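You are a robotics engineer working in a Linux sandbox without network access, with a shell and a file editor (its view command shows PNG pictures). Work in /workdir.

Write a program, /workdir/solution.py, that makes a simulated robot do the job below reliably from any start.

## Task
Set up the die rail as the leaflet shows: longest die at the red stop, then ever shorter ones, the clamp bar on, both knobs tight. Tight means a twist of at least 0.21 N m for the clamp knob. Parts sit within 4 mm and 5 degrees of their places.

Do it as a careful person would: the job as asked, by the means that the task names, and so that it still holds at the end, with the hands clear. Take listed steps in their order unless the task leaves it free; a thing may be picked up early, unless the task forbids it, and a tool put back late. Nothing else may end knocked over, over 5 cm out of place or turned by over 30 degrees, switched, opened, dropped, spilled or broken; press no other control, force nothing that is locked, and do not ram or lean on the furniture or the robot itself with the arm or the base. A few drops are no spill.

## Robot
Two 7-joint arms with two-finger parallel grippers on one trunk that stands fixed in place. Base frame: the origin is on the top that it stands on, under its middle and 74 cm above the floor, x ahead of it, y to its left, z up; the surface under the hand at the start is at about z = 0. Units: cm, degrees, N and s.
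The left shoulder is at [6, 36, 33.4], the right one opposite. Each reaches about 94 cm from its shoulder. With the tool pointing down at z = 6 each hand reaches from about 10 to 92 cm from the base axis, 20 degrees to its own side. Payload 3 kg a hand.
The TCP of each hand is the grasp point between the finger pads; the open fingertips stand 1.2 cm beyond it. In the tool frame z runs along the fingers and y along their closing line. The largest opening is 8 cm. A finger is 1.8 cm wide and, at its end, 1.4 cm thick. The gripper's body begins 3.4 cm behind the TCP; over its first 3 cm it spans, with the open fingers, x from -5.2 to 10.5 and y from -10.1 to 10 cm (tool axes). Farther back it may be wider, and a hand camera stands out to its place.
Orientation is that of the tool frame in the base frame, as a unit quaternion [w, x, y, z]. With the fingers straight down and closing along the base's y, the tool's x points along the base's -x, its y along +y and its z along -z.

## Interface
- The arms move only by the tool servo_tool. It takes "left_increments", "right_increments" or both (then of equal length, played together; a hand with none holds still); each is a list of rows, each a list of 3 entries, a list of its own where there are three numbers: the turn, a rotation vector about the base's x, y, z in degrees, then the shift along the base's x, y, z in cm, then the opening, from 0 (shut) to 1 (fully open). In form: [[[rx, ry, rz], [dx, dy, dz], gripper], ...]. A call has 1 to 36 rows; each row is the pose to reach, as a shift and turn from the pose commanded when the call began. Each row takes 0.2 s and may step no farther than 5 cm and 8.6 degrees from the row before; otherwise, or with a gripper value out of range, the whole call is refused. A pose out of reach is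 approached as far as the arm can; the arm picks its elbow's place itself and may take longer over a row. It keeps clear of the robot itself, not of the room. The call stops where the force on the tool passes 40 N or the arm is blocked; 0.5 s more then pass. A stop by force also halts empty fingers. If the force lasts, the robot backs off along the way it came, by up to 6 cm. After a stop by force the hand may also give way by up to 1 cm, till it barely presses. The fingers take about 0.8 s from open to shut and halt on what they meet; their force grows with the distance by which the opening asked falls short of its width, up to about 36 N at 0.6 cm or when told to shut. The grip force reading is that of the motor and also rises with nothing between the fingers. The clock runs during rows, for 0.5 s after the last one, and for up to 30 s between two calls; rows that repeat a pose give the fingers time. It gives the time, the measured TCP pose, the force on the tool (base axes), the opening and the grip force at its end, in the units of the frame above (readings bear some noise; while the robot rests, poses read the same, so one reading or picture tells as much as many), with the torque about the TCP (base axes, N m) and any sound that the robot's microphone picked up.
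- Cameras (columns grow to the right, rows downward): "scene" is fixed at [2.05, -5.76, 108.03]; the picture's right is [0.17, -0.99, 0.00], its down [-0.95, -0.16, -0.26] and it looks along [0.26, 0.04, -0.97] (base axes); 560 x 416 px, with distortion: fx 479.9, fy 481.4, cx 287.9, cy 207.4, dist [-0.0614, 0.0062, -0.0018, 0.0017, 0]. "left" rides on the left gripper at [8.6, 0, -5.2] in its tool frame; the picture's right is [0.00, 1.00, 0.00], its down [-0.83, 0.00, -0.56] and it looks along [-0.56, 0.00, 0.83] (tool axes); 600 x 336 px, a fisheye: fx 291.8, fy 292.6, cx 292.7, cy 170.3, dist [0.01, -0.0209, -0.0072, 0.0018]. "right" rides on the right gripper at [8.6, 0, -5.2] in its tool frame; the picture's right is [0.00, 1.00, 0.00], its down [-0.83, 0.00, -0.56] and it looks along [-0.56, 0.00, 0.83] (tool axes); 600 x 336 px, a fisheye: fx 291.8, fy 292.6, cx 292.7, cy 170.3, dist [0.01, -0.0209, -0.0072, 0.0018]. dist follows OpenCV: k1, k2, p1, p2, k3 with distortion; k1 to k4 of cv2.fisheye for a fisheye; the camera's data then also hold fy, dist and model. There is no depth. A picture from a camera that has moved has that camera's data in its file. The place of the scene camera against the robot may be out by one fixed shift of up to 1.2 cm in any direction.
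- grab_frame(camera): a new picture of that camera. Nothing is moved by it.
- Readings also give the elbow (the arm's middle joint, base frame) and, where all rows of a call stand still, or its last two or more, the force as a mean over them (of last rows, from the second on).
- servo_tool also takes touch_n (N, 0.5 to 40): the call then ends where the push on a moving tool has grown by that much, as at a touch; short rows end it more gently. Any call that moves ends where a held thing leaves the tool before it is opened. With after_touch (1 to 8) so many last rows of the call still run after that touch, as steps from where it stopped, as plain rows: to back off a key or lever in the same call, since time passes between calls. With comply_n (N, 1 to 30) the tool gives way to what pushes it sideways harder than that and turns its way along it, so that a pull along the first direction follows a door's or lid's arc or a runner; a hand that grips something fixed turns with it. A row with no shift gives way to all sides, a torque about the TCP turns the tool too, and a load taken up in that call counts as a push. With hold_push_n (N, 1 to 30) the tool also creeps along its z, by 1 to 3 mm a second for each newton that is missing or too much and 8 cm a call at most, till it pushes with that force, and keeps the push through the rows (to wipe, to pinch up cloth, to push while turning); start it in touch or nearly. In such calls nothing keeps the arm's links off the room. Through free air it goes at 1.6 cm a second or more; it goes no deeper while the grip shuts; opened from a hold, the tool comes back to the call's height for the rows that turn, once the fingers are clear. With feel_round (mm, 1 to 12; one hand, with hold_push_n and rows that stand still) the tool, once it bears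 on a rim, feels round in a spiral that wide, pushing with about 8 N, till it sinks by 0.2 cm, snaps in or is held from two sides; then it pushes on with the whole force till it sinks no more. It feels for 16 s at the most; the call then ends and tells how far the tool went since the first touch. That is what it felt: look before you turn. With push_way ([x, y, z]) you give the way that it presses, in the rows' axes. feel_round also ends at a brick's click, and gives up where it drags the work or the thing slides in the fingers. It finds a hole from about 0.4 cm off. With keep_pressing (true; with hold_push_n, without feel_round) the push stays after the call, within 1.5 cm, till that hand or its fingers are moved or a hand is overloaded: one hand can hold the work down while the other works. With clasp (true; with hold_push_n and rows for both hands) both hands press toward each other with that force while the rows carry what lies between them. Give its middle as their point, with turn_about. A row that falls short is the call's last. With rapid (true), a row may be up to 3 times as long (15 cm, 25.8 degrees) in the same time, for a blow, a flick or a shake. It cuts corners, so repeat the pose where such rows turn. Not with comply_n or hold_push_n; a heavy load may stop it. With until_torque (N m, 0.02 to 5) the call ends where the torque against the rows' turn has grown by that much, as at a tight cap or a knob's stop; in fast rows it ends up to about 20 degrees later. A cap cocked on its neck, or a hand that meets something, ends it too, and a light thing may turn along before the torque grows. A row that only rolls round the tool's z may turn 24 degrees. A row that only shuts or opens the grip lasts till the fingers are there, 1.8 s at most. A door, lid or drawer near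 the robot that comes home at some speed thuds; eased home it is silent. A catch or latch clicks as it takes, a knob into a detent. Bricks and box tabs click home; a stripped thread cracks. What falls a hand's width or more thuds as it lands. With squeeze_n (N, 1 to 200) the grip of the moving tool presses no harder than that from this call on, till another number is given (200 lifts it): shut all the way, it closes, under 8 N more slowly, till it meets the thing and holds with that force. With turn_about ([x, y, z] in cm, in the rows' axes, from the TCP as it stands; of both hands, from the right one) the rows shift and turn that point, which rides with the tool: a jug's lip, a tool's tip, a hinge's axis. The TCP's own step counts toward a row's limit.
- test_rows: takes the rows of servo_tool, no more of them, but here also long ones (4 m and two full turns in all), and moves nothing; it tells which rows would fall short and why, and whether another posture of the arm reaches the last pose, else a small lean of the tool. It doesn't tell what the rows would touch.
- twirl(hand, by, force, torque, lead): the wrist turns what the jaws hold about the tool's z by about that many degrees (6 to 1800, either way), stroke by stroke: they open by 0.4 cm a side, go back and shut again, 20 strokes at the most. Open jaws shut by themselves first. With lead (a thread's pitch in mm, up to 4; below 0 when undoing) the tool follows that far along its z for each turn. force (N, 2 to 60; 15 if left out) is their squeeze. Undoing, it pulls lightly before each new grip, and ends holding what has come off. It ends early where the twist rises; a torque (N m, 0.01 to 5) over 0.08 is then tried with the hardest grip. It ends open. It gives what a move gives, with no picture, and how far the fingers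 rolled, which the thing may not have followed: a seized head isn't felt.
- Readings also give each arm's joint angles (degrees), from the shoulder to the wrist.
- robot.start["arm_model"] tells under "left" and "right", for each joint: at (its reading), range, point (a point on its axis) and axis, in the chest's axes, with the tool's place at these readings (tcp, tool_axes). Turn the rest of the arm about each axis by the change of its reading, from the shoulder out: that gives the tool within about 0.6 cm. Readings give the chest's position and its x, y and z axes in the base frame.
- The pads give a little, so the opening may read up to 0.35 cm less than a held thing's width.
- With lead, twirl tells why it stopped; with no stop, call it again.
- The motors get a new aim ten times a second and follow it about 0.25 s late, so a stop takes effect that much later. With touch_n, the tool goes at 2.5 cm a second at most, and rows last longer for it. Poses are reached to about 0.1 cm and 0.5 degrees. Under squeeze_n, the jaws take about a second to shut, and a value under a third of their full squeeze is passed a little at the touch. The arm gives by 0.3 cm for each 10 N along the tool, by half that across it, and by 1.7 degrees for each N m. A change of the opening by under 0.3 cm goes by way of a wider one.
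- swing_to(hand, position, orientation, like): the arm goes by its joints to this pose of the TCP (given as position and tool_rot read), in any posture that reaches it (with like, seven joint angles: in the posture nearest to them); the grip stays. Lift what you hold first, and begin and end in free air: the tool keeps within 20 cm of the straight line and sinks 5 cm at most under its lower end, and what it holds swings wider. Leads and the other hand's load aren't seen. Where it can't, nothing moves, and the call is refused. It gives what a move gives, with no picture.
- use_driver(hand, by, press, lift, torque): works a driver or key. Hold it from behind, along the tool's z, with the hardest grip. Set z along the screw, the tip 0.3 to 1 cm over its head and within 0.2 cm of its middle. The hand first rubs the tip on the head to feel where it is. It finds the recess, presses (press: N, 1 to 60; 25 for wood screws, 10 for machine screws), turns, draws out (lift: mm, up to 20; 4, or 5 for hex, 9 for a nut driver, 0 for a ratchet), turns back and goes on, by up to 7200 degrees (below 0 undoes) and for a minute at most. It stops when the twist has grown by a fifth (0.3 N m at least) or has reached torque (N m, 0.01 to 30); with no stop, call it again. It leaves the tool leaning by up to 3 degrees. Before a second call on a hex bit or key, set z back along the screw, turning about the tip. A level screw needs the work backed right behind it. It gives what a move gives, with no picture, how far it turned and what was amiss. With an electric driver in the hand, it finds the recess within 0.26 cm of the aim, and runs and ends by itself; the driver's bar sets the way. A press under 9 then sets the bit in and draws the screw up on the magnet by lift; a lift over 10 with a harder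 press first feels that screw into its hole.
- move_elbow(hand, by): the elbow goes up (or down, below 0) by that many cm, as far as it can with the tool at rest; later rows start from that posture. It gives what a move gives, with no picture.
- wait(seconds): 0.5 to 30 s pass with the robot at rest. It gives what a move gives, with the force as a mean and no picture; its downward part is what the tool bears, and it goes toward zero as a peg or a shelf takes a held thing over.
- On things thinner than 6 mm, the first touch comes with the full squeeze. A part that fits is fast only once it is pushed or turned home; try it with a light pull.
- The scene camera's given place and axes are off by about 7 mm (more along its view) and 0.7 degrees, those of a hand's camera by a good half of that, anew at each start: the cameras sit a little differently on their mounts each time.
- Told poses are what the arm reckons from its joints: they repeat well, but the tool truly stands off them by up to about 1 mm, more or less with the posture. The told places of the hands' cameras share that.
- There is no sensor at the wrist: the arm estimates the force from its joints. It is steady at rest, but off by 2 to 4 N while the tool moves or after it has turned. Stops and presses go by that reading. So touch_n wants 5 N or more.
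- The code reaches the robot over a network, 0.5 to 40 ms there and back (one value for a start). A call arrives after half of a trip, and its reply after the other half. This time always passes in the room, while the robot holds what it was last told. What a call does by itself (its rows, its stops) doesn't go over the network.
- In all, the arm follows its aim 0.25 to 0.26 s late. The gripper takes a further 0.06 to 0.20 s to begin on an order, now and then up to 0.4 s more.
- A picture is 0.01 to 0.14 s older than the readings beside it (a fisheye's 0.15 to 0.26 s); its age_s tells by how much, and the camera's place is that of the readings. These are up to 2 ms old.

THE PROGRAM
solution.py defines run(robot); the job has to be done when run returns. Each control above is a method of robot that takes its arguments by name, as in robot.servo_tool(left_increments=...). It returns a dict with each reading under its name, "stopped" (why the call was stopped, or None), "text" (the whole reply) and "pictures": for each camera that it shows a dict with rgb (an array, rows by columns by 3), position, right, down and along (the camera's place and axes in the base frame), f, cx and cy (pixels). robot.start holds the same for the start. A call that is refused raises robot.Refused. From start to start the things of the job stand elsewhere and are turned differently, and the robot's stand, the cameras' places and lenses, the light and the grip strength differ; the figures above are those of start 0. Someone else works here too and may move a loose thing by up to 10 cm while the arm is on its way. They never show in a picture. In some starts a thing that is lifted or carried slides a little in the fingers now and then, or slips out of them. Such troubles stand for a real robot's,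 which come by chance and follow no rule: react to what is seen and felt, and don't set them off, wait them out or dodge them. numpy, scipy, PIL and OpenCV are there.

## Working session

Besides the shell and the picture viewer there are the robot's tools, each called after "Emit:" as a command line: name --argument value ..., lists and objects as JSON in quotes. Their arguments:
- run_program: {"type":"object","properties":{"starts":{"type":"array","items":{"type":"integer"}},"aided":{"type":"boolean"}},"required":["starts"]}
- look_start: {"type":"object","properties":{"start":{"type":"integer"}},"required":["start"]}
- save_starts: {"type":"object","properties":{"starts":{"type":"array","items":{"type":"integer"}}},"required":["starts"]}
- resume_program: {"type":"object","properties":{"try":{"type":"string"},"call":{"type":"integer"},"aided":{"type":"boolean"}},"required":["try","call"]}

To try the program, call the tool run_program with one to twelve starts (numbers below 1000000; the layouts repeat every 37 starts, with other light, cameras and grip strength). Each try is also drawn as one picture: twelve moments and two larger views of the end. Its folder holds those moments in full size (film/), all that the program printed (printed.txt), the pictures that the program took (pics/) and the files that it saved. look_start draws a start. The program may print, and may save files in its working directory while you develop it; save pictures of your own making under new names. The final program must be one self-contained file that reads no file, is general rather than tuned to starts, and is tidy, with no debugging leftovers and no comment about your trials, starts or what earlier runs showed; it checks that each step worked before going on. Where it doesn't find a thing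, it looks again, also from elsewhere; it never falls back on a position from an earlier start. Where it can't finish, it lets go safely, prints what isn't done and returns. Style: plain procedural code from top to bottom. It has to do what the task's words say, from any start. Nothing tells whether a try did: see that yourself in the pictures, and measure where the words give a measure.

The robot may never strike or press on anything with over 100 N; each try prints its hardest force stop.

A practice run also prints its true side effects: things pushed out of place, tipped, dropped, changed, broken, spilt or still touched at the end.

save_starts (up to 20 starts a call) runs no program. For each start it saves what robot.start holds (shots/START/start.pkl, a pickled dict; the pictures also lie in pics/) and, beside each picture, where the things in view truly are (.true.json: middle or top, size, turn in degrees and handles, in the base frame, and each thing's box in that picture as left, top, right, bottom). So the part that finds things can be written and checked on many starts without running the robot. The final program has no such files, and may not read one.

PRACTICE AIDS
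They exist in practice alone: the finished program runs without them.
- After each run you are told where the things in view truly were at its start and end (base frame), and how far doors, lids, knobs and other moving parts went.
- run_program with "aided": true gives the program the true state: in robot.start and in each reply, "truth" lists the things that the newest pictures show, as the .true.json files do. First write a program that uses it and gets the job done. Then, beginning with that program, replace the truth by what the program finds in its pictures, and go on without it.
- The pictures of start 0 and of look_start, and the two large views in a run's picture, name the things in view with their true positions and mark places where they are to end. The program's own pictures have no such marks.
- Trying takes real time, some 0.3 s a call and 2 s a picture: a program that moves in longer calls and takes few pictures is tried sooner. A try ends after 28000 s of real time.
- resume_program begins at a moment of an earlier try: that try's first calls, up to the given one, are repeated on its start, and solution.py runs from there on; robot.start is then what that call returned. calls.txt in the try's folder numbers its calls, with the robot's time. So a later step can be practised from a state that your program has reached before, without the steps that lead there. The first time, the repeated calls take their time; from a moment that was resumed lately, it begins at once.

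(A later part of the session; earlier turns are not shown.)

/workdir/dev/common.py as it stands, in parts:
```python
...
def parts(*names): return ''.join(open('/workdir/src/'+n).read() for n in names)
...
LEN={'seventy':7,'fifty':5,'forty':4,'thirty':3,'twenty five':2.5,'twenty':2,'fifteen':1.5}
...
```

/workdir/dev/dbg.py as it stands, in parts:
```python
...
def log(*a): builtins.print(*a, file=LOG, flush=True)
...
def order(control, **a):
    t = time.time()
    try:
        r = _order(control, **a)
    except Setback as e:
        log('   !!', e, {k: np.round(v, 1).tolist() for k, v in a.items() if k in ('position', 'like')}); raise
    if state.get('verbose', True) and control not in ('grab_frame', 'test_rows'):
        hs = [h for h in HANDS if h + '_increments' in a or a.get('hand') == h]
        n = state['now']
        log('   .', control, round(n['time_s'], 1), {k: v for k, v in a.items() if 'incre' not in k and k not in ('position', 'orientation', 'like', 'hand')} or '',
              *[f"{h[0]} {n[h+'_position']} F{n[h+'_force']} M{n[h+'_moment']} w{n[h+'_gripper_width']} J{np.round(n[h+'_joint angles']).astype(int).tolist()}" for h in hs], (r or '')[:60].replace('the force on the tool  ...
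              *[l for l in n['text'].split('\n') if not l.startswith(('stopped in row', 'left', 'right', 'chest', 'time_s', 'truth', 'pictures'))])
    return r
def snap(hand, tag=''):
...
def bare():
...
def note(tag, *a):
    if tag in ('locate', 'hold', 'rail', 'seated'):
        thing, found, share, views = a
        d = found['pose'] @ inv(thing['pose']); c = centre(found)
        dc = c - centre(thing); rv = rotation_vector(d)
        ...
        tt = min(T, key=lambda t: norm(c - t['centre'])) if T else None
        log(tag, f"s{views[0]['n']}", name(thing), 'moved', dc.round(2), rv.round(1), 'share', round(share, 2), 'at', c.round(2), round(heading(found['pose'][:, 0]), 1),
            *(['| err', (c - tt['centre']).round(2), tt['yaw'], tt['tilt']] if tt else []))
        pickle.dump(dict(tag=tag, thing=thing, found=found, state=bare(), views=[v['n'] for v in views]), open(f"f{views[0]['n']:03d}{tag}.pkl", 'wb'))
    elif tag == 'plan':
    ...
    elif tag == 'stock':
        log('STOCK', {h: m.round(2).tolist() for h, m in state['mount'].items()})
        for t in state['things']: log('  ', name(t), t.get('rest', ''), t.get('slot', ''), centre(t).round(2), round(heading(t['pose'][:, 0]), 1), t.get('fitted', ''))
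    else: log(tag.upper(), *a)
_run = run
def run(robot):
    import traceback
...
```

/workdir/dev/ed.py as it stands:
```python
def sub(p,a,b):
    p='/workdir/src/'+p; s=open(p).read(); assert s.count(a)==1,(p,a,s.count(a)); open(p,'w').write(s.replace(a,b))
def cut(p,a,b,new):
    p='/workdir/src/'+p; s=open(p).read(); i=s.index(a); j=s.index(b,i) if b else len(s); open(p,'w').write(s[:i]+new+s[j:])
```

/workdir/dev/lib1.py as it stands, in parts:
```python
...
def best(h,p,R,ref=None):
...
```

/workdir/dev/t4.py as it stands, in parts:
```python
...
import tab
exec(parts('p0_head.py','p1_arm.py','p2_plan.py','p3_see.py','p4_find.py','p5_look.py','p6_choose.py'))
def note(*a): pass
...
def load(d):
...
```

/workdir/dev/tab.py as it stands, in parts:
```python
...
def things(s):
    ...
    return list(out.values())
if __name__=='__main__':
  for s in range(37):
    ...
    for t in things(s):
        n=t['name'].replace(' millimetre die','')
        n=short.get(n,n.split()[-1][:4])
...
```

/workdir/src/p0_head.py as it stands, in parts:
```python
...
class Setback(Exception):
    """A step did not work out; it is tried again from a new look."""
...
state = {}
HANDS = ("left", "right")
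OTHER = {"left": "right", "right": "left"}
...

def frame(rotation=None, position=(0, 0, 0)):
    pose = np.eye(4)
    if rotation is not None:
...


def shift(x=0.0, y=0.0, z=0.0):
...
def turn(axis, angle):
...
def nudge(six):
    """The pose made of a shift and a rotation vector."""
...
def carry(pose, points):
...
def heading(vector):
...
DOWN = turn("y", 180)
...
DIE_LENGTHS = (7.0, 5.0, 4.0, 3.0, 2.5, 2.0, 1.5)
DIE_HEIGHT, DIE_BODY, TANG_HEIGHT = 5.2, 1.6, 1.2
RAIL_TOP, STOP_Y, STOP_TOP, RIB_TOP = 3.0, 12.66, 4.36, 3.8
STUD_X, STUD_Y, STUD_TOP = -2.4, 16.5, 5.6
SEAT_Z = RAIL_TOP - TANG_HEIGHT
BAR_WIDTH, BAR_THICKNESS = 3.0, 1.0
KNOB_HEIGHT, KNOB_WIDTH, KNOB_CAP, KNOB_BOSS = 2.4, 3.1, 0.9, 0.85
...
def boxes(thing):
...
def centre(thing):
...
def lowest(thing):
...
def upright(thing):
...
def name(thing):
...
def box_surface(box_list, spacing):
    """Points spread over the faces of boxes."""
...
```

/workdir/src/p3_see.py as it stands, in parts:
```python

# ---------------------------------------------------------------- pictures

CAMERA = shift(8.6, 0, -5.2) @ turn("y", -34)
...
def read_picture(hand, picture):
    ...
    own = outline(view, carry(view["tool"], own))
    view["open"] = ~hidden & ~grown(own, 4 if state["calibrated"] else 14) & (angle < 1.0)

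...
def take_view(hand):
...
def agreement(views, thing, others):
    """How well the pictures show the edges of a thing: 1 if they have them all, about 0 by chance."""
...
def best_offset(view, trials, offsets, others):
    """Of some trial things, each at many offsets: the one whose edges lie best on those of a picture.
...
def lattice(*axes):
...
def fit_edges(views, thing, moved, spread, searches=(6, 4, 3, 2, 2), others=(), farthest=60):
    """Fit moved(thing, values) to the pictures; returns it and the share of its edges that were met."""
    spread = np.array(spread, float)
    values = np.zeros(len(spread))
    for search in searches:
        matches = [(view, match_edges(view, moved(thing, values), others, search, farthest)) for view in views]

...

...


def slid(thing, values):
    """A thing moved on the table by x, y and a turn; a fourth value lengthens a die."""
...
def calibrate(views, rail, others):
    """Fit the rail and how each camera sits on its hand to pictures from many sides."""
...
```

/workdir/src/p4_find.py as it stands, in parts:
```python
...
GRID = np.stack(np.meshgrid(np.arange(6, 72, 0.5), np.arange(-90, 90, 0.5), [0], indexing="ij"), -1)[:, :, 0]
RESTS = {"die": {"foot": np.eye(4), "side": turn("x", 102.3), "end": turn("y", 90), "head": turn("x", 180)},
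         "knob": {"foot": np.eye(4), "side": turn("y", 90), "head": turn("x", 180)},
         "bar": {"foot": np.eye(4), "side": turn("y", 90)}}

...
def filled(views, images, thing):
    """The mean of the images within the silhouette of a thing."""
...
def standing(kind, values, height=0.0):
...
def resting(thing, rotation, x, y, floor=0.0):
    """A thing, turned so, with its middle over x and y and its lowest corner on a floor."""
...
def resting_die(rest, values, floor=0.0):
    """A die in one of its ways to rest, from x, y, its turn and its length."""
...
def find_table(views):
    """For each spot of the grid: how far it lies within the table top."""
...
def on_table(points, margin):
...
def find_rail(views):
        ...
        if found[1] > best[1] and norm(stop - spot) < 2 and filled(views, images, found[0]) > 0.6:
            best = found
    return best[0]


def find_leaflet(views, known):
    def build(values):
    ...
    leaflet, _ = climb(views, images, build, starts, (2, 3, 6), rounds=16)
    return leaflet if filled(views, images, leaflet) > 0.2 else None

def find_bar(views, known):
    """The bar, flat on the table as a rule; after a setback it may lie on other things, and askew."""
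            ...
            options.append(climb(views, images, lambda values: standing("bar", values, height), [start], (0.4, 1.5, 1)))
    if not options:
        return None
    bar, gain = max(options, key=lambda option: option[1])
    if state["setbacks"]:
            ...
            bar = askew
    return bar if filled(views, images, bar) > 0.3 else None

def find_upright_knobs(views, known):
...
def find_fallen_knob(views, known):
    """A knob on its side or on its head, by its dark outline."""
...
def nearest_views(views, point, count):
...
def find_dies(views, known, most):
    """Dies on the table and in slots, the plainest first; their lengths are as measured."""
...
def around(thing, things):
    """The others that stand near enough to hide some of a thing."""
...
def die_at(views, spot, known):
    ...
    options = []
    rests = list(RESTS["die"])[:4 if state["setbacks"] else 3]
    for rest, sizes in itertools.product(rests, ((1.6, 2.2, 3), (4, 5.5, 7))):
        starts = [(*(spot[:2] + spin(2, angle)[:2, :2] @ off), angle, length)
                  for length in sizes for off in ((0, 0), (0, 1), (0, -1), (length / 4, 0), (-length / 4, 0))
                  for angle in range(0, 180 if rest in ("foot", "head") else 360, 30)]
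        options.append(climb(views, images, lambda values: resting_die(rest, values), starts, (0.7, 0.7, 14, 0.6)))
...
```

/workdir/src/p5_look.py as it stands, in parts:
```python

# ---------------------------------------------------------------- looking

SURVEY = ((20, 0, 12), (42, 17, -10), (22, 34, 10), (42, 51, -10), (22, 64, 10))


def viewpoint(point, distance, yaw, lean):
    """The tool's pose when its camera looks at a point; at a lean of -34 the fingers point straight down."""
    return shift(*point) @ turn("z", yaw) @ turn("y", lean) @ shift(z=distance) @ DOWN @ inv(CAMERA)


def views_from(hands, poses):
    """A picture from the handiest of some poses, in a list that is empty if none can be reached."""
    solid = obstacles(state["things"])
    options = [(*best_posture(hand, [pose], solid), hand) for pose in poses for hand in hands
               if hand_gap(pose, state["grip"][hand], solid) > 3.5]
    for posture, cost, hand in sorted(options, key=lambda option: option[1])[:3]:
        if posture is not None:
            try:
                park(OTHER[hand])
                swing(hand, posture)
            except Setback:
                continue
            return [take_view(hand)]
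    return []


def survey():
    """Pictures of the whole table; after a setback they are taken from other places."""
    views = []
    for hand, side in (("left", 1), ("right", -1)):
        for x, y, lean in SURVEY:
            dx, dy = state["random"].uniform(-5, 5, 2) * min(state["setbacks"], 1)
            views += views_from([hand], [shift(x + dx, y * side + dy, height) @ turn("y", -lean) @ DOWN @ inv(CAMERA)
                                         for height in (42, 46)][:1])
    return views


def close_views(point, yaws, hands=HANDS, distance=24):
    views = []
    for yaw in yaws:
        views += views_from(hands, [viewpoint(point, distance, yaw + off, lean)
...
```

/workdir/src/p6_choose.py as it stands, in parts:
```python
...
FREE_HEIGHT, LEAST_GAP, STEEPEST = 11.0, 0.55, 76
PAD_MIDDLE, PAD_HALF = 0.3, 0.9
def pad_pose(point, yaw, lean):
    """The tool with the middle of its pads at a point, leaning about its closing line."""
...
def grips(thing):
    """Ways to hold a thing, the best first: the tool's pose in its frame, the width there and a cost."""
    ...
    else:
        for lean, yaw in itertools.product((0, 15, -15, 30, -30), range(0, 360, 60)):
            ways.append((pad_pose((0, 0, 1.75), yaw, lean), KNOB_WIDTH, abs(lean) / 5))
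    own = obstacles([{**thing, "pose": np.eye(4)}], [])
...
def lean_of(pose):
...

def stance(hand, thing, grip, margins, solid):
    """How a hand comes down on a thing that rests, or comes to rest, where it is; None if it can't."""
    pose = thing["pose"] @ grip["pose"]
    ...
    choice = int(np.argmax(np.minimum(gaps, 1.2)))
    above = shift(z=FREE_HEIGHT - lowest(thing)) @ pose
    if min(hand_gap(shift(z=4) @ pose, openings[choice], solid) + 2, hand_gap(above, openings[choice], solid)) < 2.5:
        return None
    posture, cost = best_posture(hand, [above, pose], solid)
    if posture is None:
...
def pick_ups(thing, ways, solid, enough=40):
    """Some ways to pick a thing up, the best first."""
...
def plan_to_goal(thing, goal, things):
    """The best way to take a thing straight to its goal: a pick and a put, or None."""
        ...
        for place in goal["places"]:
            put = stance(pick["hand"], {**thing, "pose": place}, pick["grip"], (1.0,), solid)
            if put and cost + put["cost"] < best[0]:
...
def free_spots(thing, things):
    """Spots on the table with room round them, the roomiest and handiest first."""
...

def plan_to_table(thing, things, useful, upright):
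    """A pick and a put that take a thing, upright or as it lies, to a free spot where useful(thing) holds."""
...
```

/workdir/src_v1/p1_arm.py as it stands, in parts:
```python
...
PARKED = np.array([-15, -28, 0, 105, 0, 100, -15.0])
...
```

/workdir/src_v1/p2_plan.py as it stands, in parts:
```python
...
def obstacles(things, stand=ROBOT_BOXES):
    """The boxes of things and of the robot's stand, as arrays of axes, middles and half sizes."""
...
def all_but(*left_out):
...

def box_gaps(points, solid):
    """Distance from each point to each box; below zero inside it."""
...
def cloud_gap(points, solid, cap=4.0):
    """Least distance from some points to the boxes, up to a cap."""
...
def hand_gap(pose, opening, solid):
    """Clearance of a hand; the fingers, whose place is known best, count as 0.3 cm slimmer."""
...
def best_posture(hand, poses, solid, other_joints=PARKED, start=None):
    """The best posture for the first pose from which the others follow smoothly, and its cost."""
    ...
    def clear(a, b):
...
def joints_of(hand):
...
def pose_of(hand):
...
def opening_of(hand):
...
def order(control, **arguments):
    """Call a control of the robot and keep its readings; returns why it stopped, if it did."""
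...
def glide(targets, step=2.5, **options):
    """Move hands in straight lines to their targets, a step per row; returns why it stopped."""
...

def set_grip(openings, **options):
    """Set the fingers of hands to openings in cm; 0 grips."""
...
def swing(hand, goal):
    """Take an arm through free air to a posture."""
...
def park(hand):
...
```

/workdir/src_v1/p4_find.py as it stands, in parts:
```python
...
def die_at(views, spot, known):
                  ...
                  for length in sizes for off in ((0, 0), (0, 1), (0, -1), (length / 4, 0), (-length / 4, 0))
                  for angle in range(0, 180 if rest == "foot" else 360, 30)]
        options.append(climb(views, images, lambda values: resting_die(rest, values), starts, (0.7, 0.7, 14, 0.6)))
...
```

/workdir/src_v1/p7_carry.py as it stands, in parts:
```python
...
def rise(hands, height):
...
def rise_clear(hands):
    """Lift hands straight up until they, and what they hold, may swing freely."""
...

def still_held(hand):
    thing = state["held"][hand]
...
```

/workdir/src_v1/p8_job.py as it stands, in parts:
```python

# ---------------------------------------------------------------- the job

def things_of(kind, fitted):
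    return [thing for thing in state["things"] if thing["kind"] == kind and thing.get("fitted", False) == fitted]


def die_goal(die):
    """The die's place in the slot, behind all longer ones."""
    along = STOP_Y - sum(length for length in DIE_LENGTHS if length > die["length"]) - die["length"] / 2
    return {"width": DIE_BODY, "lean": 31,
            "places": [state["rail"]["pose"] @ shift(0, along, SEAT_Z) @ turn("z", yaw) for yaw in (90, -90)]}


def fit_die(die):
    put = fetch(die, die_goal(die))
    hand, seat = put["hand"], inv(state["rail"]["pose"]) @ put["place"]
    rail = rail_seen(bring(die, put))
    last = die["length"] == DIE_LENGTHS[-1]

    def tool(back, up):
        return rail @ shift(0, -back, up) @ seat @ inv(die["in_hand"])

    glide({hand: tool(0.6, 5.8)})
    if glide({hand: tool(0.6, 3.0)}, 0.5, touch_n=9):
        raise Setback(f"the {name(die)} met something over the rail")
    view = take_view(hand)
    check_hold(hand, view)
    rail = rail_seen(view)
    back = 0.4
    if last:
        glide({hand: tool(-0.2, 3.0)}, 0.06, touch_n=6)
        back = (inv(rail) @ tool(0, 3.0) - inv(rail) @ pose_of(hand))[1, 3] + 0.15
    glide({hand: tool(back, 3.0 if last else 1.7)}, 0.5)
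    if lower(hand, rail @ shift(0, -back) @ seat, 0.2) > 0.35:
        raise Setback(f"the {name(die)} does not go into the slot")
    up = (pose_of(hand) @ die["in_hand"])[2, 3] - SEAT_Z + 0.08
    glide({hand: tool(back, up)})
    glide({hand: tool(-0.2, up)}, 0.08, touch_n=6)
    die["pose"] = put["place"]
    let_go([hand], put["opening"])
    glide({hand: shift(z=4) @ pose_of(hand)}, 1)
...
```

```bash
cd /workdir/dev; python3 - <<'E'
from ed import *
sub('p4_find.py','''"end": turn("y", 90), "head": turn("x", 180)},
         "knob": {"foot": np.eye(4), "side": turn("y", 90), "head": turn("x", 180)},
         "bar": {"foot": np.eye(4), "side": turn("y", 90)}}''','''"end": turn("y", 90)},
         "knob": {"foot": np.eye(4), "side": turn("y", 90), "head": turn("x", 180)},
         "bar": {"foot": np.eye(4)}}''')
sub('p4_find.py','''    rests = list(RESTS["die"])[:4 if state["setbacks"] else 3]
    for rest, sizes in itertools.product(rests, ''','''    for rest, sizes in itertools.product(RESTS["die"], ''')
sub('p4_find.py','''rest in ("foot", "head")''','''rest == "foot"''')
sub('p2_plan.py','''def box_gaps(''','''def things_of(kind, fitted=False):
    return [thing for thing in state["things"] if thing["kind"] == kind and thing.get("fitted", False) == fitted]


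def box_gaps(''')
sub('p2_plan.py','''def set_grip(''','''def feel(targets, step, force):
    """Glide up to a touch; returns whether there was one. Joint friction can feign it, so it must repeat."""
    for _ in range(5):
        before = {hand: pose_of(hand)[:3, 3] for hand in targets}
        if not glide(targets, step, touch_n=force):
            return False
        if max(norm(pose_of(hand)[:3, 3] - before[hand]) for hand in targets) < 0.1:
            break
    return True


def set_grip(''')
sub('p3_see.py','''    spread = np.array(spread, float)
    values = np.zeros(len(spread))
    for search in searches:''','''    if not views:
        return thing, 0
    spread = np.array(spread, float)
    values = np.zeros(len(spread))
    for search in searches:''')

open('/workdir/src/p5_look.py','w').write('''

# ---------------------------------------------------------------- looking

SURVEY = ((20, 0, 12), (42, 17, -10), (22, 34, 10), (42, 51, -10), (22, 64, 10))


def viewpoint(point, distance, yaw, lean):
    """The tool's pose when its camera looks at a point; at a lean of -34 the fingers point straight down."""
    return shift(*point) @ turn("z", yaw) @ turn("y", lean) @ shift(z=distance) @ DOWN @ inv(CAMERA)


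def views_from(hands, poses):
    """A picture from the handiest of some poses, in a list that is empty if none can be reached."""
    solid = obstacles(state["things"])
    options = [(*best_posture(hand, [pose], solid), hand) for pose in poses for hand in hands
               if hand_gap(pose, state["grip"][hand], solid) > 3.5]
    for posture, _, hand in sorted(options, key=lambda option: option[1])[:3]:
        if posture is not None:
            try:
                park(OTHER[hand])
                swing(hand, posture)
            except Setback:
                continue
            return [take_view(hand)]
    return []


def survey():
    """Pictures of the whole table; after a setback they are taken from other places."""
    views = []
    for hand, side in (("left", 1), ("right", -1)):
        for x, y, lean in SURVEY:
            dx, dy = state["random"].uniform(-5, 5, 2) * min(state["setbacks"], 1)
            views += views_from([hand], [shift(x + dx, y * side + dy, 42) @ turn("y", -lean) @ DOWN @ inv(CAMERA)])
    if len(views) < 6:
        raise Setback("the arms can't get to look over the table")
    return views


def measure_rail(views):
    """Find the rail and calibrate both cameras on it; returns the added pictures."""
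    rail = find_rail(views)
    if rail is None:
        raise Setback("the rail is not to be seen")
    rail, _ = calibrate(views, rail, [])
    state["things"] = [rail] + find_leaflet(views, [rail])
    close = []
    for hand, side in (("right", -1), ("left", 1)):
        point = carry(rail["pose"], (-1, 12 * side, RAIL_TOP))
        for yaw, lean, distance in ((90, -34, 19), (0, 0, 21), (-90, -34, 19)):
            close += views_from([hand], [viewpoint(point, distance + min(state["setbacks"], 5), yaw, lean)])
    rail, error = calibrate(views + close, rail, [])
    if error > 0.6 or len(close) < 4:
        raise Setback("the pictures of the rail do not agree")
    state["things"][0] = state["rail"] = rail
    return close


def still_there(die, views):
    """Whether a loose die is where it was last known; its place is corrected."""
    near, others = nearest_views(views, centre(die), 5), around(die, state["things"])
    die.update(fit_edges(near, die, slid, (0.3, 0.3, 3), (3, 2, 2), others)[0])
    note("there", die, die, agreement(near, die, others), near[:1])
    return agreement(near, die, others) > 0.36


def resize(die, length):
    die.update(slid(die, (0, 0, 0, length - die["length"])), length=length)


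def take_stock():
    """Look over the table and find everything that is not yet fitted."""
    views = survey()
    state["table"] = find_table(views)
    if not state["rail"]:
        views += measure_rail(views)
    known = [state["rail"]] + find_leaflet(views, [state["rail"]])
    known += [thing for thing in state["things"] if thing.get("fitted")]
    known += [die for die in things_of("die") if still_there(die, views)]
    if not things_of("bar", True):
        known += find_bar(views, known)
    knobs = 2 - len(things_of("knob", True))
    loose_knobs = find_upright_knobs(views, known)[:knobs]
    known += loose_knobs
    state["things"] = known = known + find_holders(views, known)

    lengths = [length for length in DIE_LENGTHS if length not in [thing.get("length") for thing in known]]
    for holder in things_of("holder") if lengths else []:
        views += views_from(HANDS, [viewpoint(centre(holder), 33, heading(holder["pose"][:, 0]) + yaw, -50)
                                    for yaw in (0, 20, -20, 180, 160, 200)])
    dies = sorted(find_dies(views, known, len(lengths)), key=lambda die: -die["length"])
    if len(dies) < len(lengths) or any(abs(die["length"] - length) > 0.5 for die, length in zip(dies, lengths)):
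        note("stock", dies)
        raise Setback("not all dies are to be seen")
    for die, length in zip(dies, lengths):
        resize(die, length)
    known += dies
    for _ in range(knobs - len(loose_knobs)):
        known += find_fallen_knob(views, known)
    note("stock", [])
    if len(things_of("knob")) < knobs or not things_of("bar") + things_of("bar", True):
        raise Setback("the bar or a knob is not to be seen")


def locate(thing, view):
    """Correct the place of a thing that rests from a close picture."""
    others = around(thing, state["things"])
    steps = np.arange(-1, 1.01, 0.1)
    offsets = lattice(steps, steps * (2.5 if thing["kind"] == "bar" else 1), [0])
    turns = (0, 4, -4, 8, -8, 12, -12) if thing["kind"] == "die" else (0,)
    rough = best_offset(view, [slid(thing, (0, 0, angle)) for angle in turns], offsets, others)
    fits = [fit_edges([view], start, slid, (1, 1, 10), (6, 4, 3, 2, 2), others)[0] for start in (thing, rough)]
    merit, found = max([(agreement([view], fit, others), fit) for fit in fits], key=lambda option: option[0])
    note("locate", thing, found, merit, [view])
    if merit < 0.38:
        raise Setback(f"the {name(thing)} is not where it was")
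    thing["pose"] = found["pose"]


def check_length(die, view):
    """Measure a die in a close picture; if it was taken for another, the two change their roles."""
    others = around(die, state["things"])
    measured = fit_edges([view], die, slid, (1, 1, 10, 1), (8, 6, 4, 3, 2, 2), others)[0]["length"]
    meant, twin = die["length"], min(things_of("die"), key=lambda other: abs(other["length"] - measured))
    note("length", meant, round(measured, 2))
    if twin is not die and abs(twin["length"] - measured) < 0.17:
        resize(die, twin["length"])
        resize(twin, meant)
        raise Setback(f"the die taken for the {name(twin)} is the {name(die)}")


def check_hold(hand, view, may_pivot=True):
    """Correct how the held thing sits in the fingers; returns whether it could be made out."""
    def moved(thing, values):
        return {**thing, "pose": view["tool"] @ nudge(values) @ inv(view["tool"]) @ thing["pose"]}

    thing = state["held"][hand]
    meant = {**thing, "pose": view["tool"] @ thing["in_hand"]}
    spread = (0.06, 0.05, 0.06, 0.3, 1 if may_pivot else 0.1, 0.1)
    found, _ = fit_edges([view], meant, moved, spread, (10, 6, 4, 3, 2, 2))
    merits = [agreement([view], found, [])]
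    if may_pivot:
        offsets = lattice(np.arange(-1, 1.01, 0.08), [0], np.arange(-0.8, 1.6, 0.08)) @ view["tool"][:3, :3].T
        trials = [moved(meant, (0, 0, 0, 0, tilt, 0)) for tilt in sorted(range(-30, 31, 3), key=abs)]
        other, _ = fit_edges([view], best_offset(view, trials, offsets, []), moved, spread, (4, 3, 2, 2))
        merits.append(agreement([view], other, []))
        if merits[1] > merits[0] + 0.04:
            found = other
    note("hold", meant, found, merits, [view])
    if max(merits) > 0.3:
        thing["in_hand"] = inv(view["tool"]) @ found["pose"]
    return max(merits) > 0.3


def rail_seen(view):
    """The pose of the rail as this picture shows it, which includes the arm's own error here."""
    rail, held = state["rail"], state["held"][view["hand"]]
    others = all_but(rail, held) + ([{**held, "pose": view["tool"] @ held["in_hand"]}] if held else [])
    found, share = fit_edges([view], rail, slid, (0.1, 0.1, 0.02), (4, 3, 2, 2), others, 26)
    note("rail", rail, found, share, [view])
    return found["pose"] if share > 0.3 else rail["pose"]


def sits(thing, view, tolerance=0.4):
    """Whether a picture shows a thing at its place on the rail."""
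    def moved(thing, values):
        return {**thing, "pose": shift(*values) @ thing["pose"]}

    meant = {**thing, "pose": rail_seen(view) @ inv(state["rail"]["pose"]) @ thing["pose"]}
    found, _ = fit_edges([view], meant, moved, (0.05, 0.1, 0.1), (6, 4, 3, 2, 2), all_but(thing))
    merit = agreement([view], found, all_but(thing))
    note("seated", meant, found, merit, [view])
    return merit > 0.25 and norm(centre(found) - centre(meant)) < tolerance
''')
sub('p4_find.py','''    return leaflet if filled(views, images, leaflet) > 0.2 else None''','''    return [leaflet] if filled(views, images, leaflet) > 0.2 else []''')
sub('p4_find.py','''    if not options:
        return None
    bar, gain''','''    if not options:
        return []
    bar, gain''')
sub('p4_find.py','''    return bar if filled(views, images, bar) > 0.3 else None''','''    return [bar] if filled(views, images, bar) > 0.3 else []''')
sub('p4_find.py','''                best = found
    return best[0]


def find_holders''','''                best = found
    return [best[0]] if best[0] else []


def find_holders''')
sub('p3_see.py','''4 if state["calibrated"] else 14''','''4 if state["rail"] else 14''')

# ---- choosing
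sub('p6_choose.py','''        for lean, yaw in itertools.product((0, 15, -15, 30, -30), range(0, 360, 60)):
            ways.append((pad_pose((0, 0, 1.75), yaw, lean), KNOB_WIDTH, abs(lean) / 5))''','''        for lean, yaw in itertools.product(range(-165, 181, 15), range(0, 360, 30)):
            height = 1.75 if abs(lean) < 100 else 1.0
            ways.append((pad_pose((0, 0, height), yaw, lean), KNOB_WIDTH, min(abs(lean) / 5, 6 + abs(lean) / 60)))''')
sub('p6_choose.py','def stance(hand, thing, grip, margins, solid):','def stance(hand, thing, grip, margins, solid, roll=0):')
sub('p6_choose.py','''    """How a hand comes down on a thing that rests, or comes to rest, where it is; None if it can't."""''','''    """How a hand comes down on a thing where it rests, with room to roll on by so much; None if it can't."""''')
sub('p6_choose.py','''    above = shift(z=FREE_HEIGHT - lowest(thing)) @ pose''','''    above = shift(z=max(FREE_HEIGHT - lowest(thing), 4)) @ pose''')
sub('p6_choose.py','''best_posture(hand, [above, pose], solid)''','''best_posture(hand, [above] + [pose @ turn("z", by) for by in range(0, roll + 1, 40)], solid)''')
sub('p6_choose.py','''pick["grip"], (1.0,), solid)''','''pick["grip"], (1.0,), solid, goal["roll"])''')
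cut('p6_choose.py','def plan_to_table',None,'''def plan_to_table(thing, things, useful, rest, picks=None):
    """A pick and a put that take a thing to a free spot, where it rests turned so and useful(thing) holds."""
    solid = obstacles(things)
    if picks is None:
        rested = resting(thing, rest, 0, 0)["pose"]
        ways = [grip for grip in grips(thing) if lean_of(rested @ grip["pose"]) < STEEPEST
                and hand_gap(rested @ grip["pose"], grip["width"], obstacles([], [])) > LEAST_GAP]
        picks = pick_ups(thing, ways, solid, 16)[:6]
    for spot in free_spots(thing, things)[:25] if picks else []:
        plans = []
        for yaw in range(0, 360, 30):
            there = resting(thing, turn("z", yaw) @ rest, *spot[:2])
            outer = carry(there["pose"], box_surface(boxes(thing), 1.5))
            if cloud_gap(outer, solid) > 2 and on_table(outer, 3).all():
                plans += [(pick, put) for pick in picks
                          if (put := stance(pick["hand"], there, pick["grip"], (1.6,), solid))]
        plans.sort(key=lambda plan: plan[0]["cost"] + plan[0]["grip"]["cost"] + plan[1]["cost"])
        for pick, put in plans[:3]:
            if useful({**thing, "pose": put["place"]}):
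                return pick, put
    return None


def as_it_lies(thing):
    """The turn of a thing as it would rest on the table."""
    return turn("z", heading(thing["pose"][:, 0])) if upright(thing) else frame(thing["pose"][:3, :3])


def plan_towards(thing, goal, things, moves=3):
    """The first of some moves that take a thing to its goal: a pick, a put and whether that is the goal."""
    plan = plan_to_goal(thing, goal, things) if upright(thing) else None
    if plan:
        return (*plan, True)
    steps = [(np.eye(4), 1)]
    if not upright(thing):
        steps += [(rest, 2) for rest in [as_it_lies(thing)] + list(RESTS[thing["kind"]].values())[1:]]
    for rest, more in steps:
        if more < moves:
            plan = plan_to_table(thing, things, lambda there: plan_towards(there, goal, things, more), rest)
            if plan:
                return (*plan, False)
    return None


def plan_away(other, point):
    """A move that takes a loose thing well away from a point, or None."""
    plan = plan_to_table(other, all_but(other), lambda there: norm(centre(there) - point) > 18, as_it_lies(other))
    return plan and (other, *plan, False)


def plan_next_move(thing, goal):
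    """What to carry next so that a thing gets to its goal: that thing, or a loose one that is in the way."""
    loose = [other for kind in RESTS for other in things_of(kind) if other is not thing]
    at_goal = carry(goal["places"][0], box_surface(boxes(thing), 1))
    for other in loose:
        if cloud_gap(at_goal, obstacles([other], [])) < 1 and (move := plan_away(other, at_goal[0])):
            return move
    move = plan_towards(thing, goal, all_but(thing))
    if move:
        return (thing, *move)
    near = sorted(loose, key=lambda other: box_gaps(centre(thing), obstacles([other], [])).min())[:3]
    for blocking in itertools.chain(*[itertools.combinations(near, count) for count in (1, 2, 3)]):
        if plan_towards(thing, goal, all_but(thing, *blocking)):
            for other in blocking:
                if move := plan_away(other, centre(thing)):
                    return move
    raise Setback(f"no way to take hold of the {name(thing)}")
''')

cut('p7_carry.py','def still_held',None,'''def grips_width(hand, width):
    return -0.4 < opening_of(hand) - width < 0.25


def still_held(hand):
    thing = state["held"][hand]
    if not grips_width(hand, thing["width"]):
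        raise Setback(f"the {name(thing)} has slipped")


def close_on(thing, hands, width):
    openings = {hand: state["grip"][hand] for hand in hands}
    set_grip(dict.fromkeys(hands, 0))
    if not all(grips_width(hand, width) for hand in hands):
        set_grip(openings)
        raise Setback(f"the fingers missed the {name(thing)}")
    state["held"].update(dict.fromkeys(hands, thing))
    thing.update(width=width, pick=None)


def let_go(hands, opening):
    set_grip(dict.fromkeys(hands, opening))
    state["held"].update(dict.fromkeys(hands))


def in_fingers(hand, target, grip):
    """The pose of a thing in a hand that was aimed at a target; the fingers centre it between them."""
    x, _, z = (inv(pose_of(hand)) @ target)[:3, 3]
    return shift(x, 0, z) @ inv(grip)


def reach_for(thing, pick):
    """Bring open fingers round a thing, after a close look at it; returns the pose that was aimed at."""
    hand = pick["hand"]
    park(OTHER[hand])
    set_grip({hand: pick["opening"]})
    swing(hand, pick["posture"])
    view = take_view(hand)
    if thing["kind"] != "knob" or upright(thing):
        locate(thing, view)
    if thing["kind"] == "die":
        check_length(thing, view)
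    target = thing["pose"] @ pick["grip"]["pose"]
    if hand_gap(target, pick["opening"], obstacles(all_but(thing))) < LEAST_GAP - 0.3:
        raise Setback(f"there is no room round the {name(thing)}")
    glide({hand: shift(z=min(6.5, pose_of(hand)[2, 3] - target[2, 3])) @ target})
    feel({hand: target}, 0.5, 9)
    if pose_of(hand)[2, 3] > target[2, 3] + 0.3:
        raise Setback(f"the hand met something above the {name(thing)}")
    return target


def pick_up(thing, pick):
    hand, grip = pick["hand"], pick["grip"]
    target = reach_for(thing, pick)
    close_on(thing, [hand], grip["width"])
    thing.update(in_hand=in_fingers(hand, target, grip["pose"]), pick=pick)
    glide({hand: shift(z=1.5) @ pose_of(hand)}, 0.5)
    still_held(hand)
    rise_clear([hand])
    still_held(hand)


def look_at_held(hand, place):
    """See how the held thing sits in the fingers and that it can still go to its place; returns the picture."""
    thing = state["held"][hand]
    view = take_view(hand)
    still_held(hand)
    if not check_hold(hand, view):
        raise Setback(f"the {name(thing)} has turned in the fingers")
    if hand_gap(place @ inv(thing["in_hand"]), thing["width"] + 0.6, obstacles(all_but(thing))) < 0.15:
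        raise Setback(f"the {name(thing)} has slid too far in the fingers")
    return view


def lower(hand, place, step, beyond, force=7):
    """Lower the held thing to a place until it touches; returns how far above that place it is then."""
    held = state["held"][hand]
    feel({hand: shift(z=-beyond) @ place @ inv(held["in_hand"])}, step, force)
    still_held(hand)
    return (pose_of(hand) @ held["in_hand"])[2, 3] - place[2, 3]


def leave(hand, opening):
    let_go([hand], opening)
    glide({hand: shift(z=3) @ pose_of(hand)}, 0.8)
    rise_clear([hand])


def put_down(thing, put, leeway=0.6):
    """Set the held thing down; it may touch down so much too high."""
    hand, place = put["hand"], put["place"]
    swing(hand, put["posture"])
    view = take_view(hand)
    still_held(hand)
    nominal = thing["in_hand"]
    check_hold(hand, view)
    if hand_gap(place @ inv(thing["in_hand"]), put["opening"], obstacles(all_but(thing))) < 0.1:
        thing["in_hand"] = nominal
    glide({hand: shift(z=min(6, FREE_HEIGHT - lowest({**thing, "pose": place}))) @ place @ inv(thing["in_hand"])})
    lower(hand, shift(z=1) @ place, 0.5, 0, 10)
    if lower(hand, place, 0.15, 0.5) > leeway:
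        raise Setback(f"the {name(thing)} met something on its way down")
    thing["pose"] = place
    thing.pop("slot", None)
    leave(hand, put["opening"])


def fetch(thing, goal):
    """Pick a thing up so that it can go to its goal, moving it or others first if need be; returns the put."""
    for _ in range(8):
        moved, pick, put, last = plan_next_move(thing, goal)
        note("plan", moved, pick, put, last)
        pick_up(moved, pick)
        if last:
            return put
        put_down(moved, put)
        if moved["kind"] == "knob" and not upright(moved):
            raise Setback("the knob may have rolled")
    raise Setback(f"the {name(thing)} can't be brought to the rail")


def make_safe():
    """Put down what is still held, at a free spot if that can be done, and lift the hands clear."""
    order("wait", seconds=1)
    holding = [hand for hand in HANDS if state["held"][hand] and opening_of(hand) > 0.4]
    state["held"].update({hand: None for hand in HANDS if hand not in holding})
    if holding:
        thing = state["held"][holding[0]]
        pick, thing["pick"], thing["width"] = thing["pick"], None, opening_of(holding[0])
        plan = pick and plan_to_table(thing, all_but(thing), lambda there: True, as_it_lies(thing), [pick])
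        if plan:
            rise_clear(holding)
            put_down(thing, plan[1], 2.5)
        else:
            feel({hand: shift(z=1.2 - pose_of(hand)[2, 3]) @ pose_of(hand) for hand in holding}, 0.5, 8)
            let_go(holding, min(thing["width"] + 1, 8))
    rise_clear(HANDS)
''')

open('/workdir/src/p8_job.py','w').write('''

# ---------------------------------------------------------------- the job

MOST_SETBACKS = 16
FIRST_TURN, THREAD_LEAD, RUN_DOWN_TORQUE, FINAL_TORQUE = 240, 1.25, 0.3, 0.45


def die_goal(length):
    """A die's place in the slot, behind all longer ones."""
    along = STOP_Y - sum(other for other in DIE_LENGTHS if other > length) - length / 2
    return {"width": DIE_BODY, "lean": 31, "roll": 0,
            "places": [state["rail"]["pose"] @ shift(0, along, SEAT_Z) @ turn("z", yaw) for yaw in (90, -90)]}


def fit_die(die):
    """Lower a die into the slot a little short of its place, and push it home."""
    put = fetch(die, die_goal(die["length"]))
    hand, seat = put["hand"], inv(state["rail"]["pose"]) @ put["place"]
    last = die["length"] == DIE_LENGTHS[-1]

    def tool(back, up):
        return rail @ shift(0, -back, up) @ seat @ inv(die["in_hand"])

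    swing(hand, put["posture"])
    for _ in range(3):
        rail = rail_seen(look_at_held(hand, put["place"]))
        glide({hand: tool(0.6, 6)})
        if not feel({hand: tool(0.6, 3)}, 0.5, 9):
            rail, back = rail_seen(look_at_held(hand, put["place"])), 0.4
            if last:  # its gap is so narrow that it has to find its neighbour by touch first
                feel({hand: tool(-0.25, 3)}, 0.06, 6)
                back = (inv(rail) @ (tool(0, 3) - pose_of(hand)))[1, 3] + 0.15
            glide({hand: tool(back, 3 if last else 1.8)}, 0.5, touch_n=12)
            above = lower(hand, rail @ shift(0, -back) @ seat, 0.2, 0.4)
            if above < 0.4:
                break
        still_held(hand)
        rise_clear([hand])
    else:
        raise Setback(f"the {name(die)} does not go into the slot")
    glide({hand: tool(back, above + 0.08)})
    feel({hand: tool(-0.4, above + 0.08)}, 0.08, 6)
    still_held(hand)
    die.update(pose=put["place"], slot=True)
    leave(hand, put["opening"])
    if not sits(die, take_view(hand)):
        raise Setback(f"the {name(die)} is not at its place")
    die["fitted"] = True


def check_row():
    """Make sure that all dies still stand in their places."""
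    row = sorted(things_of("die", True), key=lambda die: -die["length"])
    views = []
    for along in (5, -7):
        point = carry(state["rail"]["pose"], (0, along, 5))
        views += views_from(HANDS, [viewpoint(point, 21, yaw, -34) for yaw in (0, 20, -20)])
    for index, die in enumerate(row):
        if not any(sits(die, view) for view in nearest_views(views, centre(die), 2)):
            for later in row[index:]:
                later["fitted"] = False
            raise Setback(f"the {name(die)} has left its place")


def bar_goal():
    """The bar's resting place on top of the dies, where both hands can get at its ends."""
    return {"width": BAR_WIDTH, "lean": 31, "roll": 0,
            "places": [state["rail"]["pose"] @ shift(z=SEAT_Z + DIE_HEIGHT) @ turn("z", yaw) for yaw in (0, 180)]}


def make_room_for_bar(bar):
    """Shift the bar now if the dies, once they are in, would keep the hand from its middle."""
    later = [thing for thing in all_but(bar) if thing["kind"] != "die"]
    later += [{"kind": "die", "length": length, "pose": die_goal(length)["places"][0]} for length in DIE_LENGTHS]

    def trouble(there):
        plan = plan_to_goal(there, bar_goal(), later)
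        return plan[0]["grip"]["cost"] if plan else np.inf

    present = trouble(bar)
    if present > 8:
        ways = [grip for grip in grips(bar) if grip["cost"] < present - 6]
        picks = pick_ups(bar, ways, obstacles(all_but(bar)), 8)[:4]
        plan = plan_to_table(bar, all_but(bar), lambda there: trouble(there) < 2, as_it_lies(bar), picks)
        if plan:
            note("plan", bar, *plan, False)
            pick_up(bar, plan[0])
            put_down(bar, plan[1])


def take_bar_ends(bar):
    """Grip both ends of the bar, each camera looking in from outside; returns the bar's pose in each hand."""
    if bar["pose"][1, 1] < 0:
        bar["pose"] = bar["pose"] @ turn("z", 180)
    holds = {"left": pad_pose((0, 16.3, PAD_HALF), -90, 0), "right": pad_pose((0, -16.3, PAD_HALF), 90, 0)}
    solid, posture = obstacles(all_but(bar)), PARKED
    heights = (13 - lowest(bar), 4 - lowest(bar))
    set_grip(dict.fromkeys(HANDS, 6 if lowest(bar) > STUD_TOP else 4.4))
    park("right")
    for hand in HANDS:
        posture, _ = best_posture(hand, [shift(z=up) @ bar["pose"] @ holds[hand] for up in heights], solid, posture)
        if posture is None:
            raise Setback(f"the {hand} hand can't reach its end of the bar")
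        swing(hand, posture)
    targets = {}
    for hand in HANDS:
        locate(bar, take_view(hand))
        targets[hand] = bar["pose"] @ holds[hand]
    glide({hand: shift(z=2.5) @ targets[hand] for hand in HANDS})
    feel(targets, 0.4, 10)
    if any(pose_of(hand)[2, 3] > targets[hand][2, 3] + 0.3 for hand in HANDS):
        raise Setback("a hand met something at the end of the bar")
    close_on(bar, HANDS, BAR_WIDTH)
    return {hand: in_fingers(hand, targets[hand], holds[hand]) for hand in HANDS}


def fit_bar(bar):
    """Lay the bar on the dies, then take it over the studs by its ends, where the fingers have room."""
    rail = state["rail"]["pose"]
    x, y, z = carry(inv(rail), centre(bar))
    if not (-4 < x < 1 and abs(y) < 1.5 and z > RAIL_TOP):
        put_down(bar, fetch(bar, bar_goal()))
    in_hand = take_bar_ends(bar)
    misses = {hand: np.zeros(3) for hand in HANDS}

    def tools(across, height):
        place = rail @ shift(STUD_X + across, 0, height)
        return {hand: shift(*misses[hand]) @ place @ inv(in_hand[hand]) for hand in HANDS}

    def check_hands():
        for hand in HANDS:
            still_held(hand)

    rise(HANDS, 7.6 - min(lowest(bar), 7))
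    check_hands()
    glide(tools(-0.4, 7.6), 0.7)
    for _ in range(3):
        check_hands()
        feel(tools(-0.4, 6.3), 0.5, 10)
        glide(tools(0, 6.3), 0.2)
        for hand, side in zip(HANDS, (1, -1)):
            view = take_view(hand)
            check_hands()
            bar["in_hand"] = in_hand[hand]
            check_hold(hand, view, False)
            hole = carry(view["tool"] @ bar["in_hand"], (0, side * STUD_Y, 0))
            stud = carry(rail_seen(view), (STUD_X, side * STUD_Y, 6.3))
            misses[hand] += stud - hole + view["tool"][:3, 3] - tools(0, 6.3)[hand][:3, 3]
            note("miss", hand, (stud - hole).round(2), misses[hand].round(2))
        misses["left"][1] = misses["right"][1] = (misses["left"][1] + misses["right"][1]) / 2
        glide(tools(0, 6.0), 0.2)
        feel(tools(0, RIB_TOP - 0.3), 0.15, 10)
        check_hands()
        if all(pose_of(hand)[2, 3] < target[2, 3] + 0.4 for hand, target in tools(0, RIB_TOP).items()):
            break
        glide(tools(0, 6.3), 0.4)
    else:
        raise Setback("the bar does not go over the studs")
    let_go(HANDS, 4)
    bar["pose"] = rail @ shift(STUD_X, 0, RIB_TOP)
    rise_clear(HANDS)
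    if not all(sits(bar, take_view(hand)) for hand in HANDS):
        raise Setback("the bar is not at its place")
    bar["fitted"] = True


def knob_goal(side):
    seat = state["rail"]["pose"] @ shift(STUD_X, side * STUD_Y, STUD_TOP)
    return {"width": KNOB_WIDTH, "lean": 1, "roll": FIRST_TURN,
            "places": [seat @ turn("z", yaw) for yaw in range(0, 360, 30)]}


def roll(hand, angle):
    """Turn the held knob clockwise about its axis while pressing it down lightly."""
    axis = (pose_of(hand) @ state["held"][hand]["in_hand"] - pose_of(hand))[:3, 3]
    rows = [[[0, 0, -float(step)], [0, 0, 0], 0] for step in np.linspace(0, angle, abs(angle) // 8 + 1)[1:]]
    order("servo_tool", **{hand + "_increments": rows}, turn_about=axis.tolist(), hold_push_n=6)


def start_knob(knob, side):
    """Turn a knob onto its stud without letting go, and try with a light pull that the thread holds."""
    put = fetch(knob, knob_goal(side))
    hand, seat = put["hand"], inv(state["rail"]["pose"]) @ put["place"]
    for _ in range(3):
        swing(hand, put["posture"])
        rail = rail_seen(look_at_held(hand, put["place"]))
        feel({hand: rail @ shift(z=1.5) @ seat @ inv(knob["in_hand"])}, 0.7, 10)
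        rail = rail_seen(look_at_held(hand, put["place"]))
        glide({hand: rail @ shift(z=0.5) @ seat @ inv(knob["in_hand"])}, 0.4)
        above = lower(hand, rail @ seat, 0.1, 0.6, 6)
        note("above", round(above, 2))
        if abs(above) < 0.4:
            roll(hand, FIRST_TURN)
            low = pose_of(hand)
            glide({hand: shift(z=0.9) @ low}, 0.1, touch_n=16)
            still_held(hand)
            note("pull", round(pose_of(hand)[2, 3] - low[2, 3], 2))
            if pose_of(hand)[2, 3] < low[2, 3] + 0.2:
                break
        rise_clear([hand])
    else:
        raise Setback("the knob does not take on its stud")
    knob.update(pose=shift(z=-0.15) @ put["place"], fitted=True, side=side, tight=False)
    leave(hand, KNOB_WIDTH + 1.1)


def tighten(knob):
    """Run a knob down with a light grip, then finish it with a firm one."""
    ways = [grip for grip in grips(knob) if lean_of(grip["pose"]) < 1]
    solid = obstacles(all_but(knob))
    picks = [pick for grip in ways for hand in HANDS if (pick := stance(hand, knob, grip, (1.2,), solid, 120))]
    if not picks:
        raise Setback("no hand can reach the knob")
    pick = min(picks, key=lambda pick: pick["cost"] + norm(joints_of(pick["hand"]) - pick["posture"]) / 100)
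    hand = pick["hand"]
    reach_for(knob, pick)
    for _ in range(4):
        stopped = order("twirl", hand=hand, by=1000, force=15, torque=RUN_DOWN_TORQUE, lead=THREAD_LEAD)
        if stopped:
            break
    knob["pose"] = shift(z=RIB_TOP + BAR_THICKNESS - STUD_TOP) @ knob_goal(knob["side"])["places"][0]
    stops = [order("twirl", hand=hand, by=120, force=40, torque=FINAL_TORQUE, lead=THREAD_LEAD) for _ in range(2)]
    leave(hand, KNOB_WIDTH + 1.1)
    if any("nothing" in (stop or "") for stop in stops):
        knob["fitted"] = False
        raise Setback("the knob has come off")
    if not sits(knob, take_view(hand), 0.3) or "rose to the torque" not in (stops[-1] or ""):
        raise Setback("the knob is not tight yet")
    knob["tight"] = True


def work():
    """Do the steps of the leaflet that are still open, in their order."""
    while things_of("die"):
        make_room_for_bar(things_of("bar")[0])
        fit_die(max(things_of("die"), key=lambda die: die["length"]))
    for bar in things_of("bar"):
        if lowest(bar) < RAIL_TOP:
            check_row()
        fit_bar(bar)
    for side in (1, -1):
        if side not in [knob["side"] for knob in things_of("knob", True)]:
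            start_knob(max(things_of("knob"), key=lambda knob: side * centre(knob)[1]), side)
    for knob in things_of("knob", True)[::-1]:
        if not knob["tight"]:
            tighten(knob)


def open_steps():
    fitted = [die["length"] for die in things_of("die", True)]
    steps = [f"the {length * 10:.0f} mm die" for length in DIE_LENGTHS if length not in fitted]
    steps += [] if things_of("bar", True) else ["the clamp bar"]
    return steps + ["a tight knob"] * (2 - sum(knob["tight"] for knob in things_of("knob", True)))


def run(robot):
    state.update(robot=robot, now=robot.start, rail=None, things=[], held=dict.fromkeys(HANDS),
                 grip=dict.fromkeys(HANDS, 8), mount={hand: np.zeros(6) for hand in HANDS},
                 setbacks=0, random=np.random.default_rng(0))
    glide({hand: shift(z=max(0, 36 - pose_of(hand)[2, 3])) @ pose_of(hand) for hand in HANDS})
    finish()


def finish():
    while open_steps() and state["setbacks"] < MOST_SETBACKS:
        try:
            make_safe()
            take_stock()
            work()
        except Setback as setback:
            print(f"Trying again: {setback}.")
            state["setbacks"] += 1
    for _ in range(3):
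        try:
            make_safe()
            for hand in HANDS:
                park(hand)
            break
        except Setback as setback:
            print(f"While clearing the hands: {setback}.")
    print("Not done: " + ", ".join(open_steps()) + "." if open_steps() else "The die rail is set up.")
''')
E
python3 - <<'E'
p='/workdir/dev/dbg.py'; s=open(p).read()
s=s.replace("if tag in ('locate', 'hold', 'rail', 'seated'):","if tag in ('locate', 'hold', 'rail', 'seated', 'there'):")
s=s.replace("'share', round(share, 2)","'merit', np.round(share, 2)")
s=s.replace("f\"s{views[0]['n']}\"","f\"s{views[0]['n'] if views else 0}\"")
s=s.replace("        pickle.dump(dict(tag=tag","        if views and tag not in ('rail', 'there'): pickle.dump(dict(tag=tag")
s=s.replace("for t in state['things']: log('  ', name(t), t.get('rest', ''), t.get('slot', ''),","for t in state['things'] + a[0]: log('  ', name(t), round(t['pose'][2, 2], 2), t.get('slot', ''),")
s=s.replace("        log('STOCK',","        pickle.dump(dict(state=bare()), open(f\"f{state['n']:03d}stock.pkl\", 'wb'))\n        log('STOCK',")
s=s.replace("_run = run\n","""def print(*a):
    log('>>>', state['now']['time_s'], *a); builtins.print(round(state['now']['time_s']), *a)
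    pickle.dump(dict(state=bare()), open(f"f{state.get('n', 0):03d}setback{state['setbacks']}.pkl", 'wb'))
    log('    truth', *[f"{t['name'].replace(' millimetre die', '').replace('clamp ', '')}{t['centre']}y{t['yaw']:.0f}t{t['tilt']}" for t in state['now'].get('truth') or []])
_run = run
""")
s=s.replace("*[l for l in n['text'].split('\\n') if not l.startswith(('stopped in row',","*[l[:150] for l in n['text'].split('\\n') if not l.startswith(('stopped', 'strokes',")
s=s.replace("('position', 'orientation', 'like', 'hand')","('position', 'orientation', 'like', 'hand', 'turn_about')")
open(p,'w').write(s)
E
cat > t5.py <<'E'
from common import *
import tab
exec(parts('p0_head.py','p1_arm.py','p2_plan.py','p3_see.py','p4_find.py','p5_look.py','p6_choose.py','p7_carry.py','p8_job.py'))
def world(s,flip=0):
    K=[]
    for t in tab.things(s):
        n=t['name']; c=t['centre']; kind=n.split()[-1]
        if kind=='die':
            L=LEN[n.replace(' millimetre die','')]
            if t['tilt']==0: d=resting_die('foot',(c[0],c[1],t['yaw'],L),c[2]-2.6)
            elif t['tilt']>95: d=resting_die('side',(c[0],c[1],t['yaw']+flip-(90 if L==5 else 0),L))
            else: d=resting_die('end',(c[0],c[1],t['yaw']+flip,L))
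            K.append(d)
        elif kind=='leaflet':
            P=shift(c[0],c[1])@turn('z',t['yaw']+90)@shift(-9.7); K.append(dict(kind=kind,pose=P@turn('y',30)))
        elif kind=='knob': K.append(standing(kind,(c[0],c[1],t['yaw'])))
        else: K.append(standing(kind,(c[0],c[1],t['yaw']+90)))
    return K
RAIL={5:-20,19:-20,26:-20,29:-20,35:20}
def rail_of(s):
    P=pickle.load(open(f'/workdir/shots/{s}/start.pkl','rb'))['pictures']['scene']; im=P['rgb'].astype(float)
    red=((im[...,0]-im[...,1])/(im[...,0]+im[...,1]+12)>0.35).astype(np.uint8)
    n,lab,st,ce=cv2.connectedComponentsWithStats(red); out=[]
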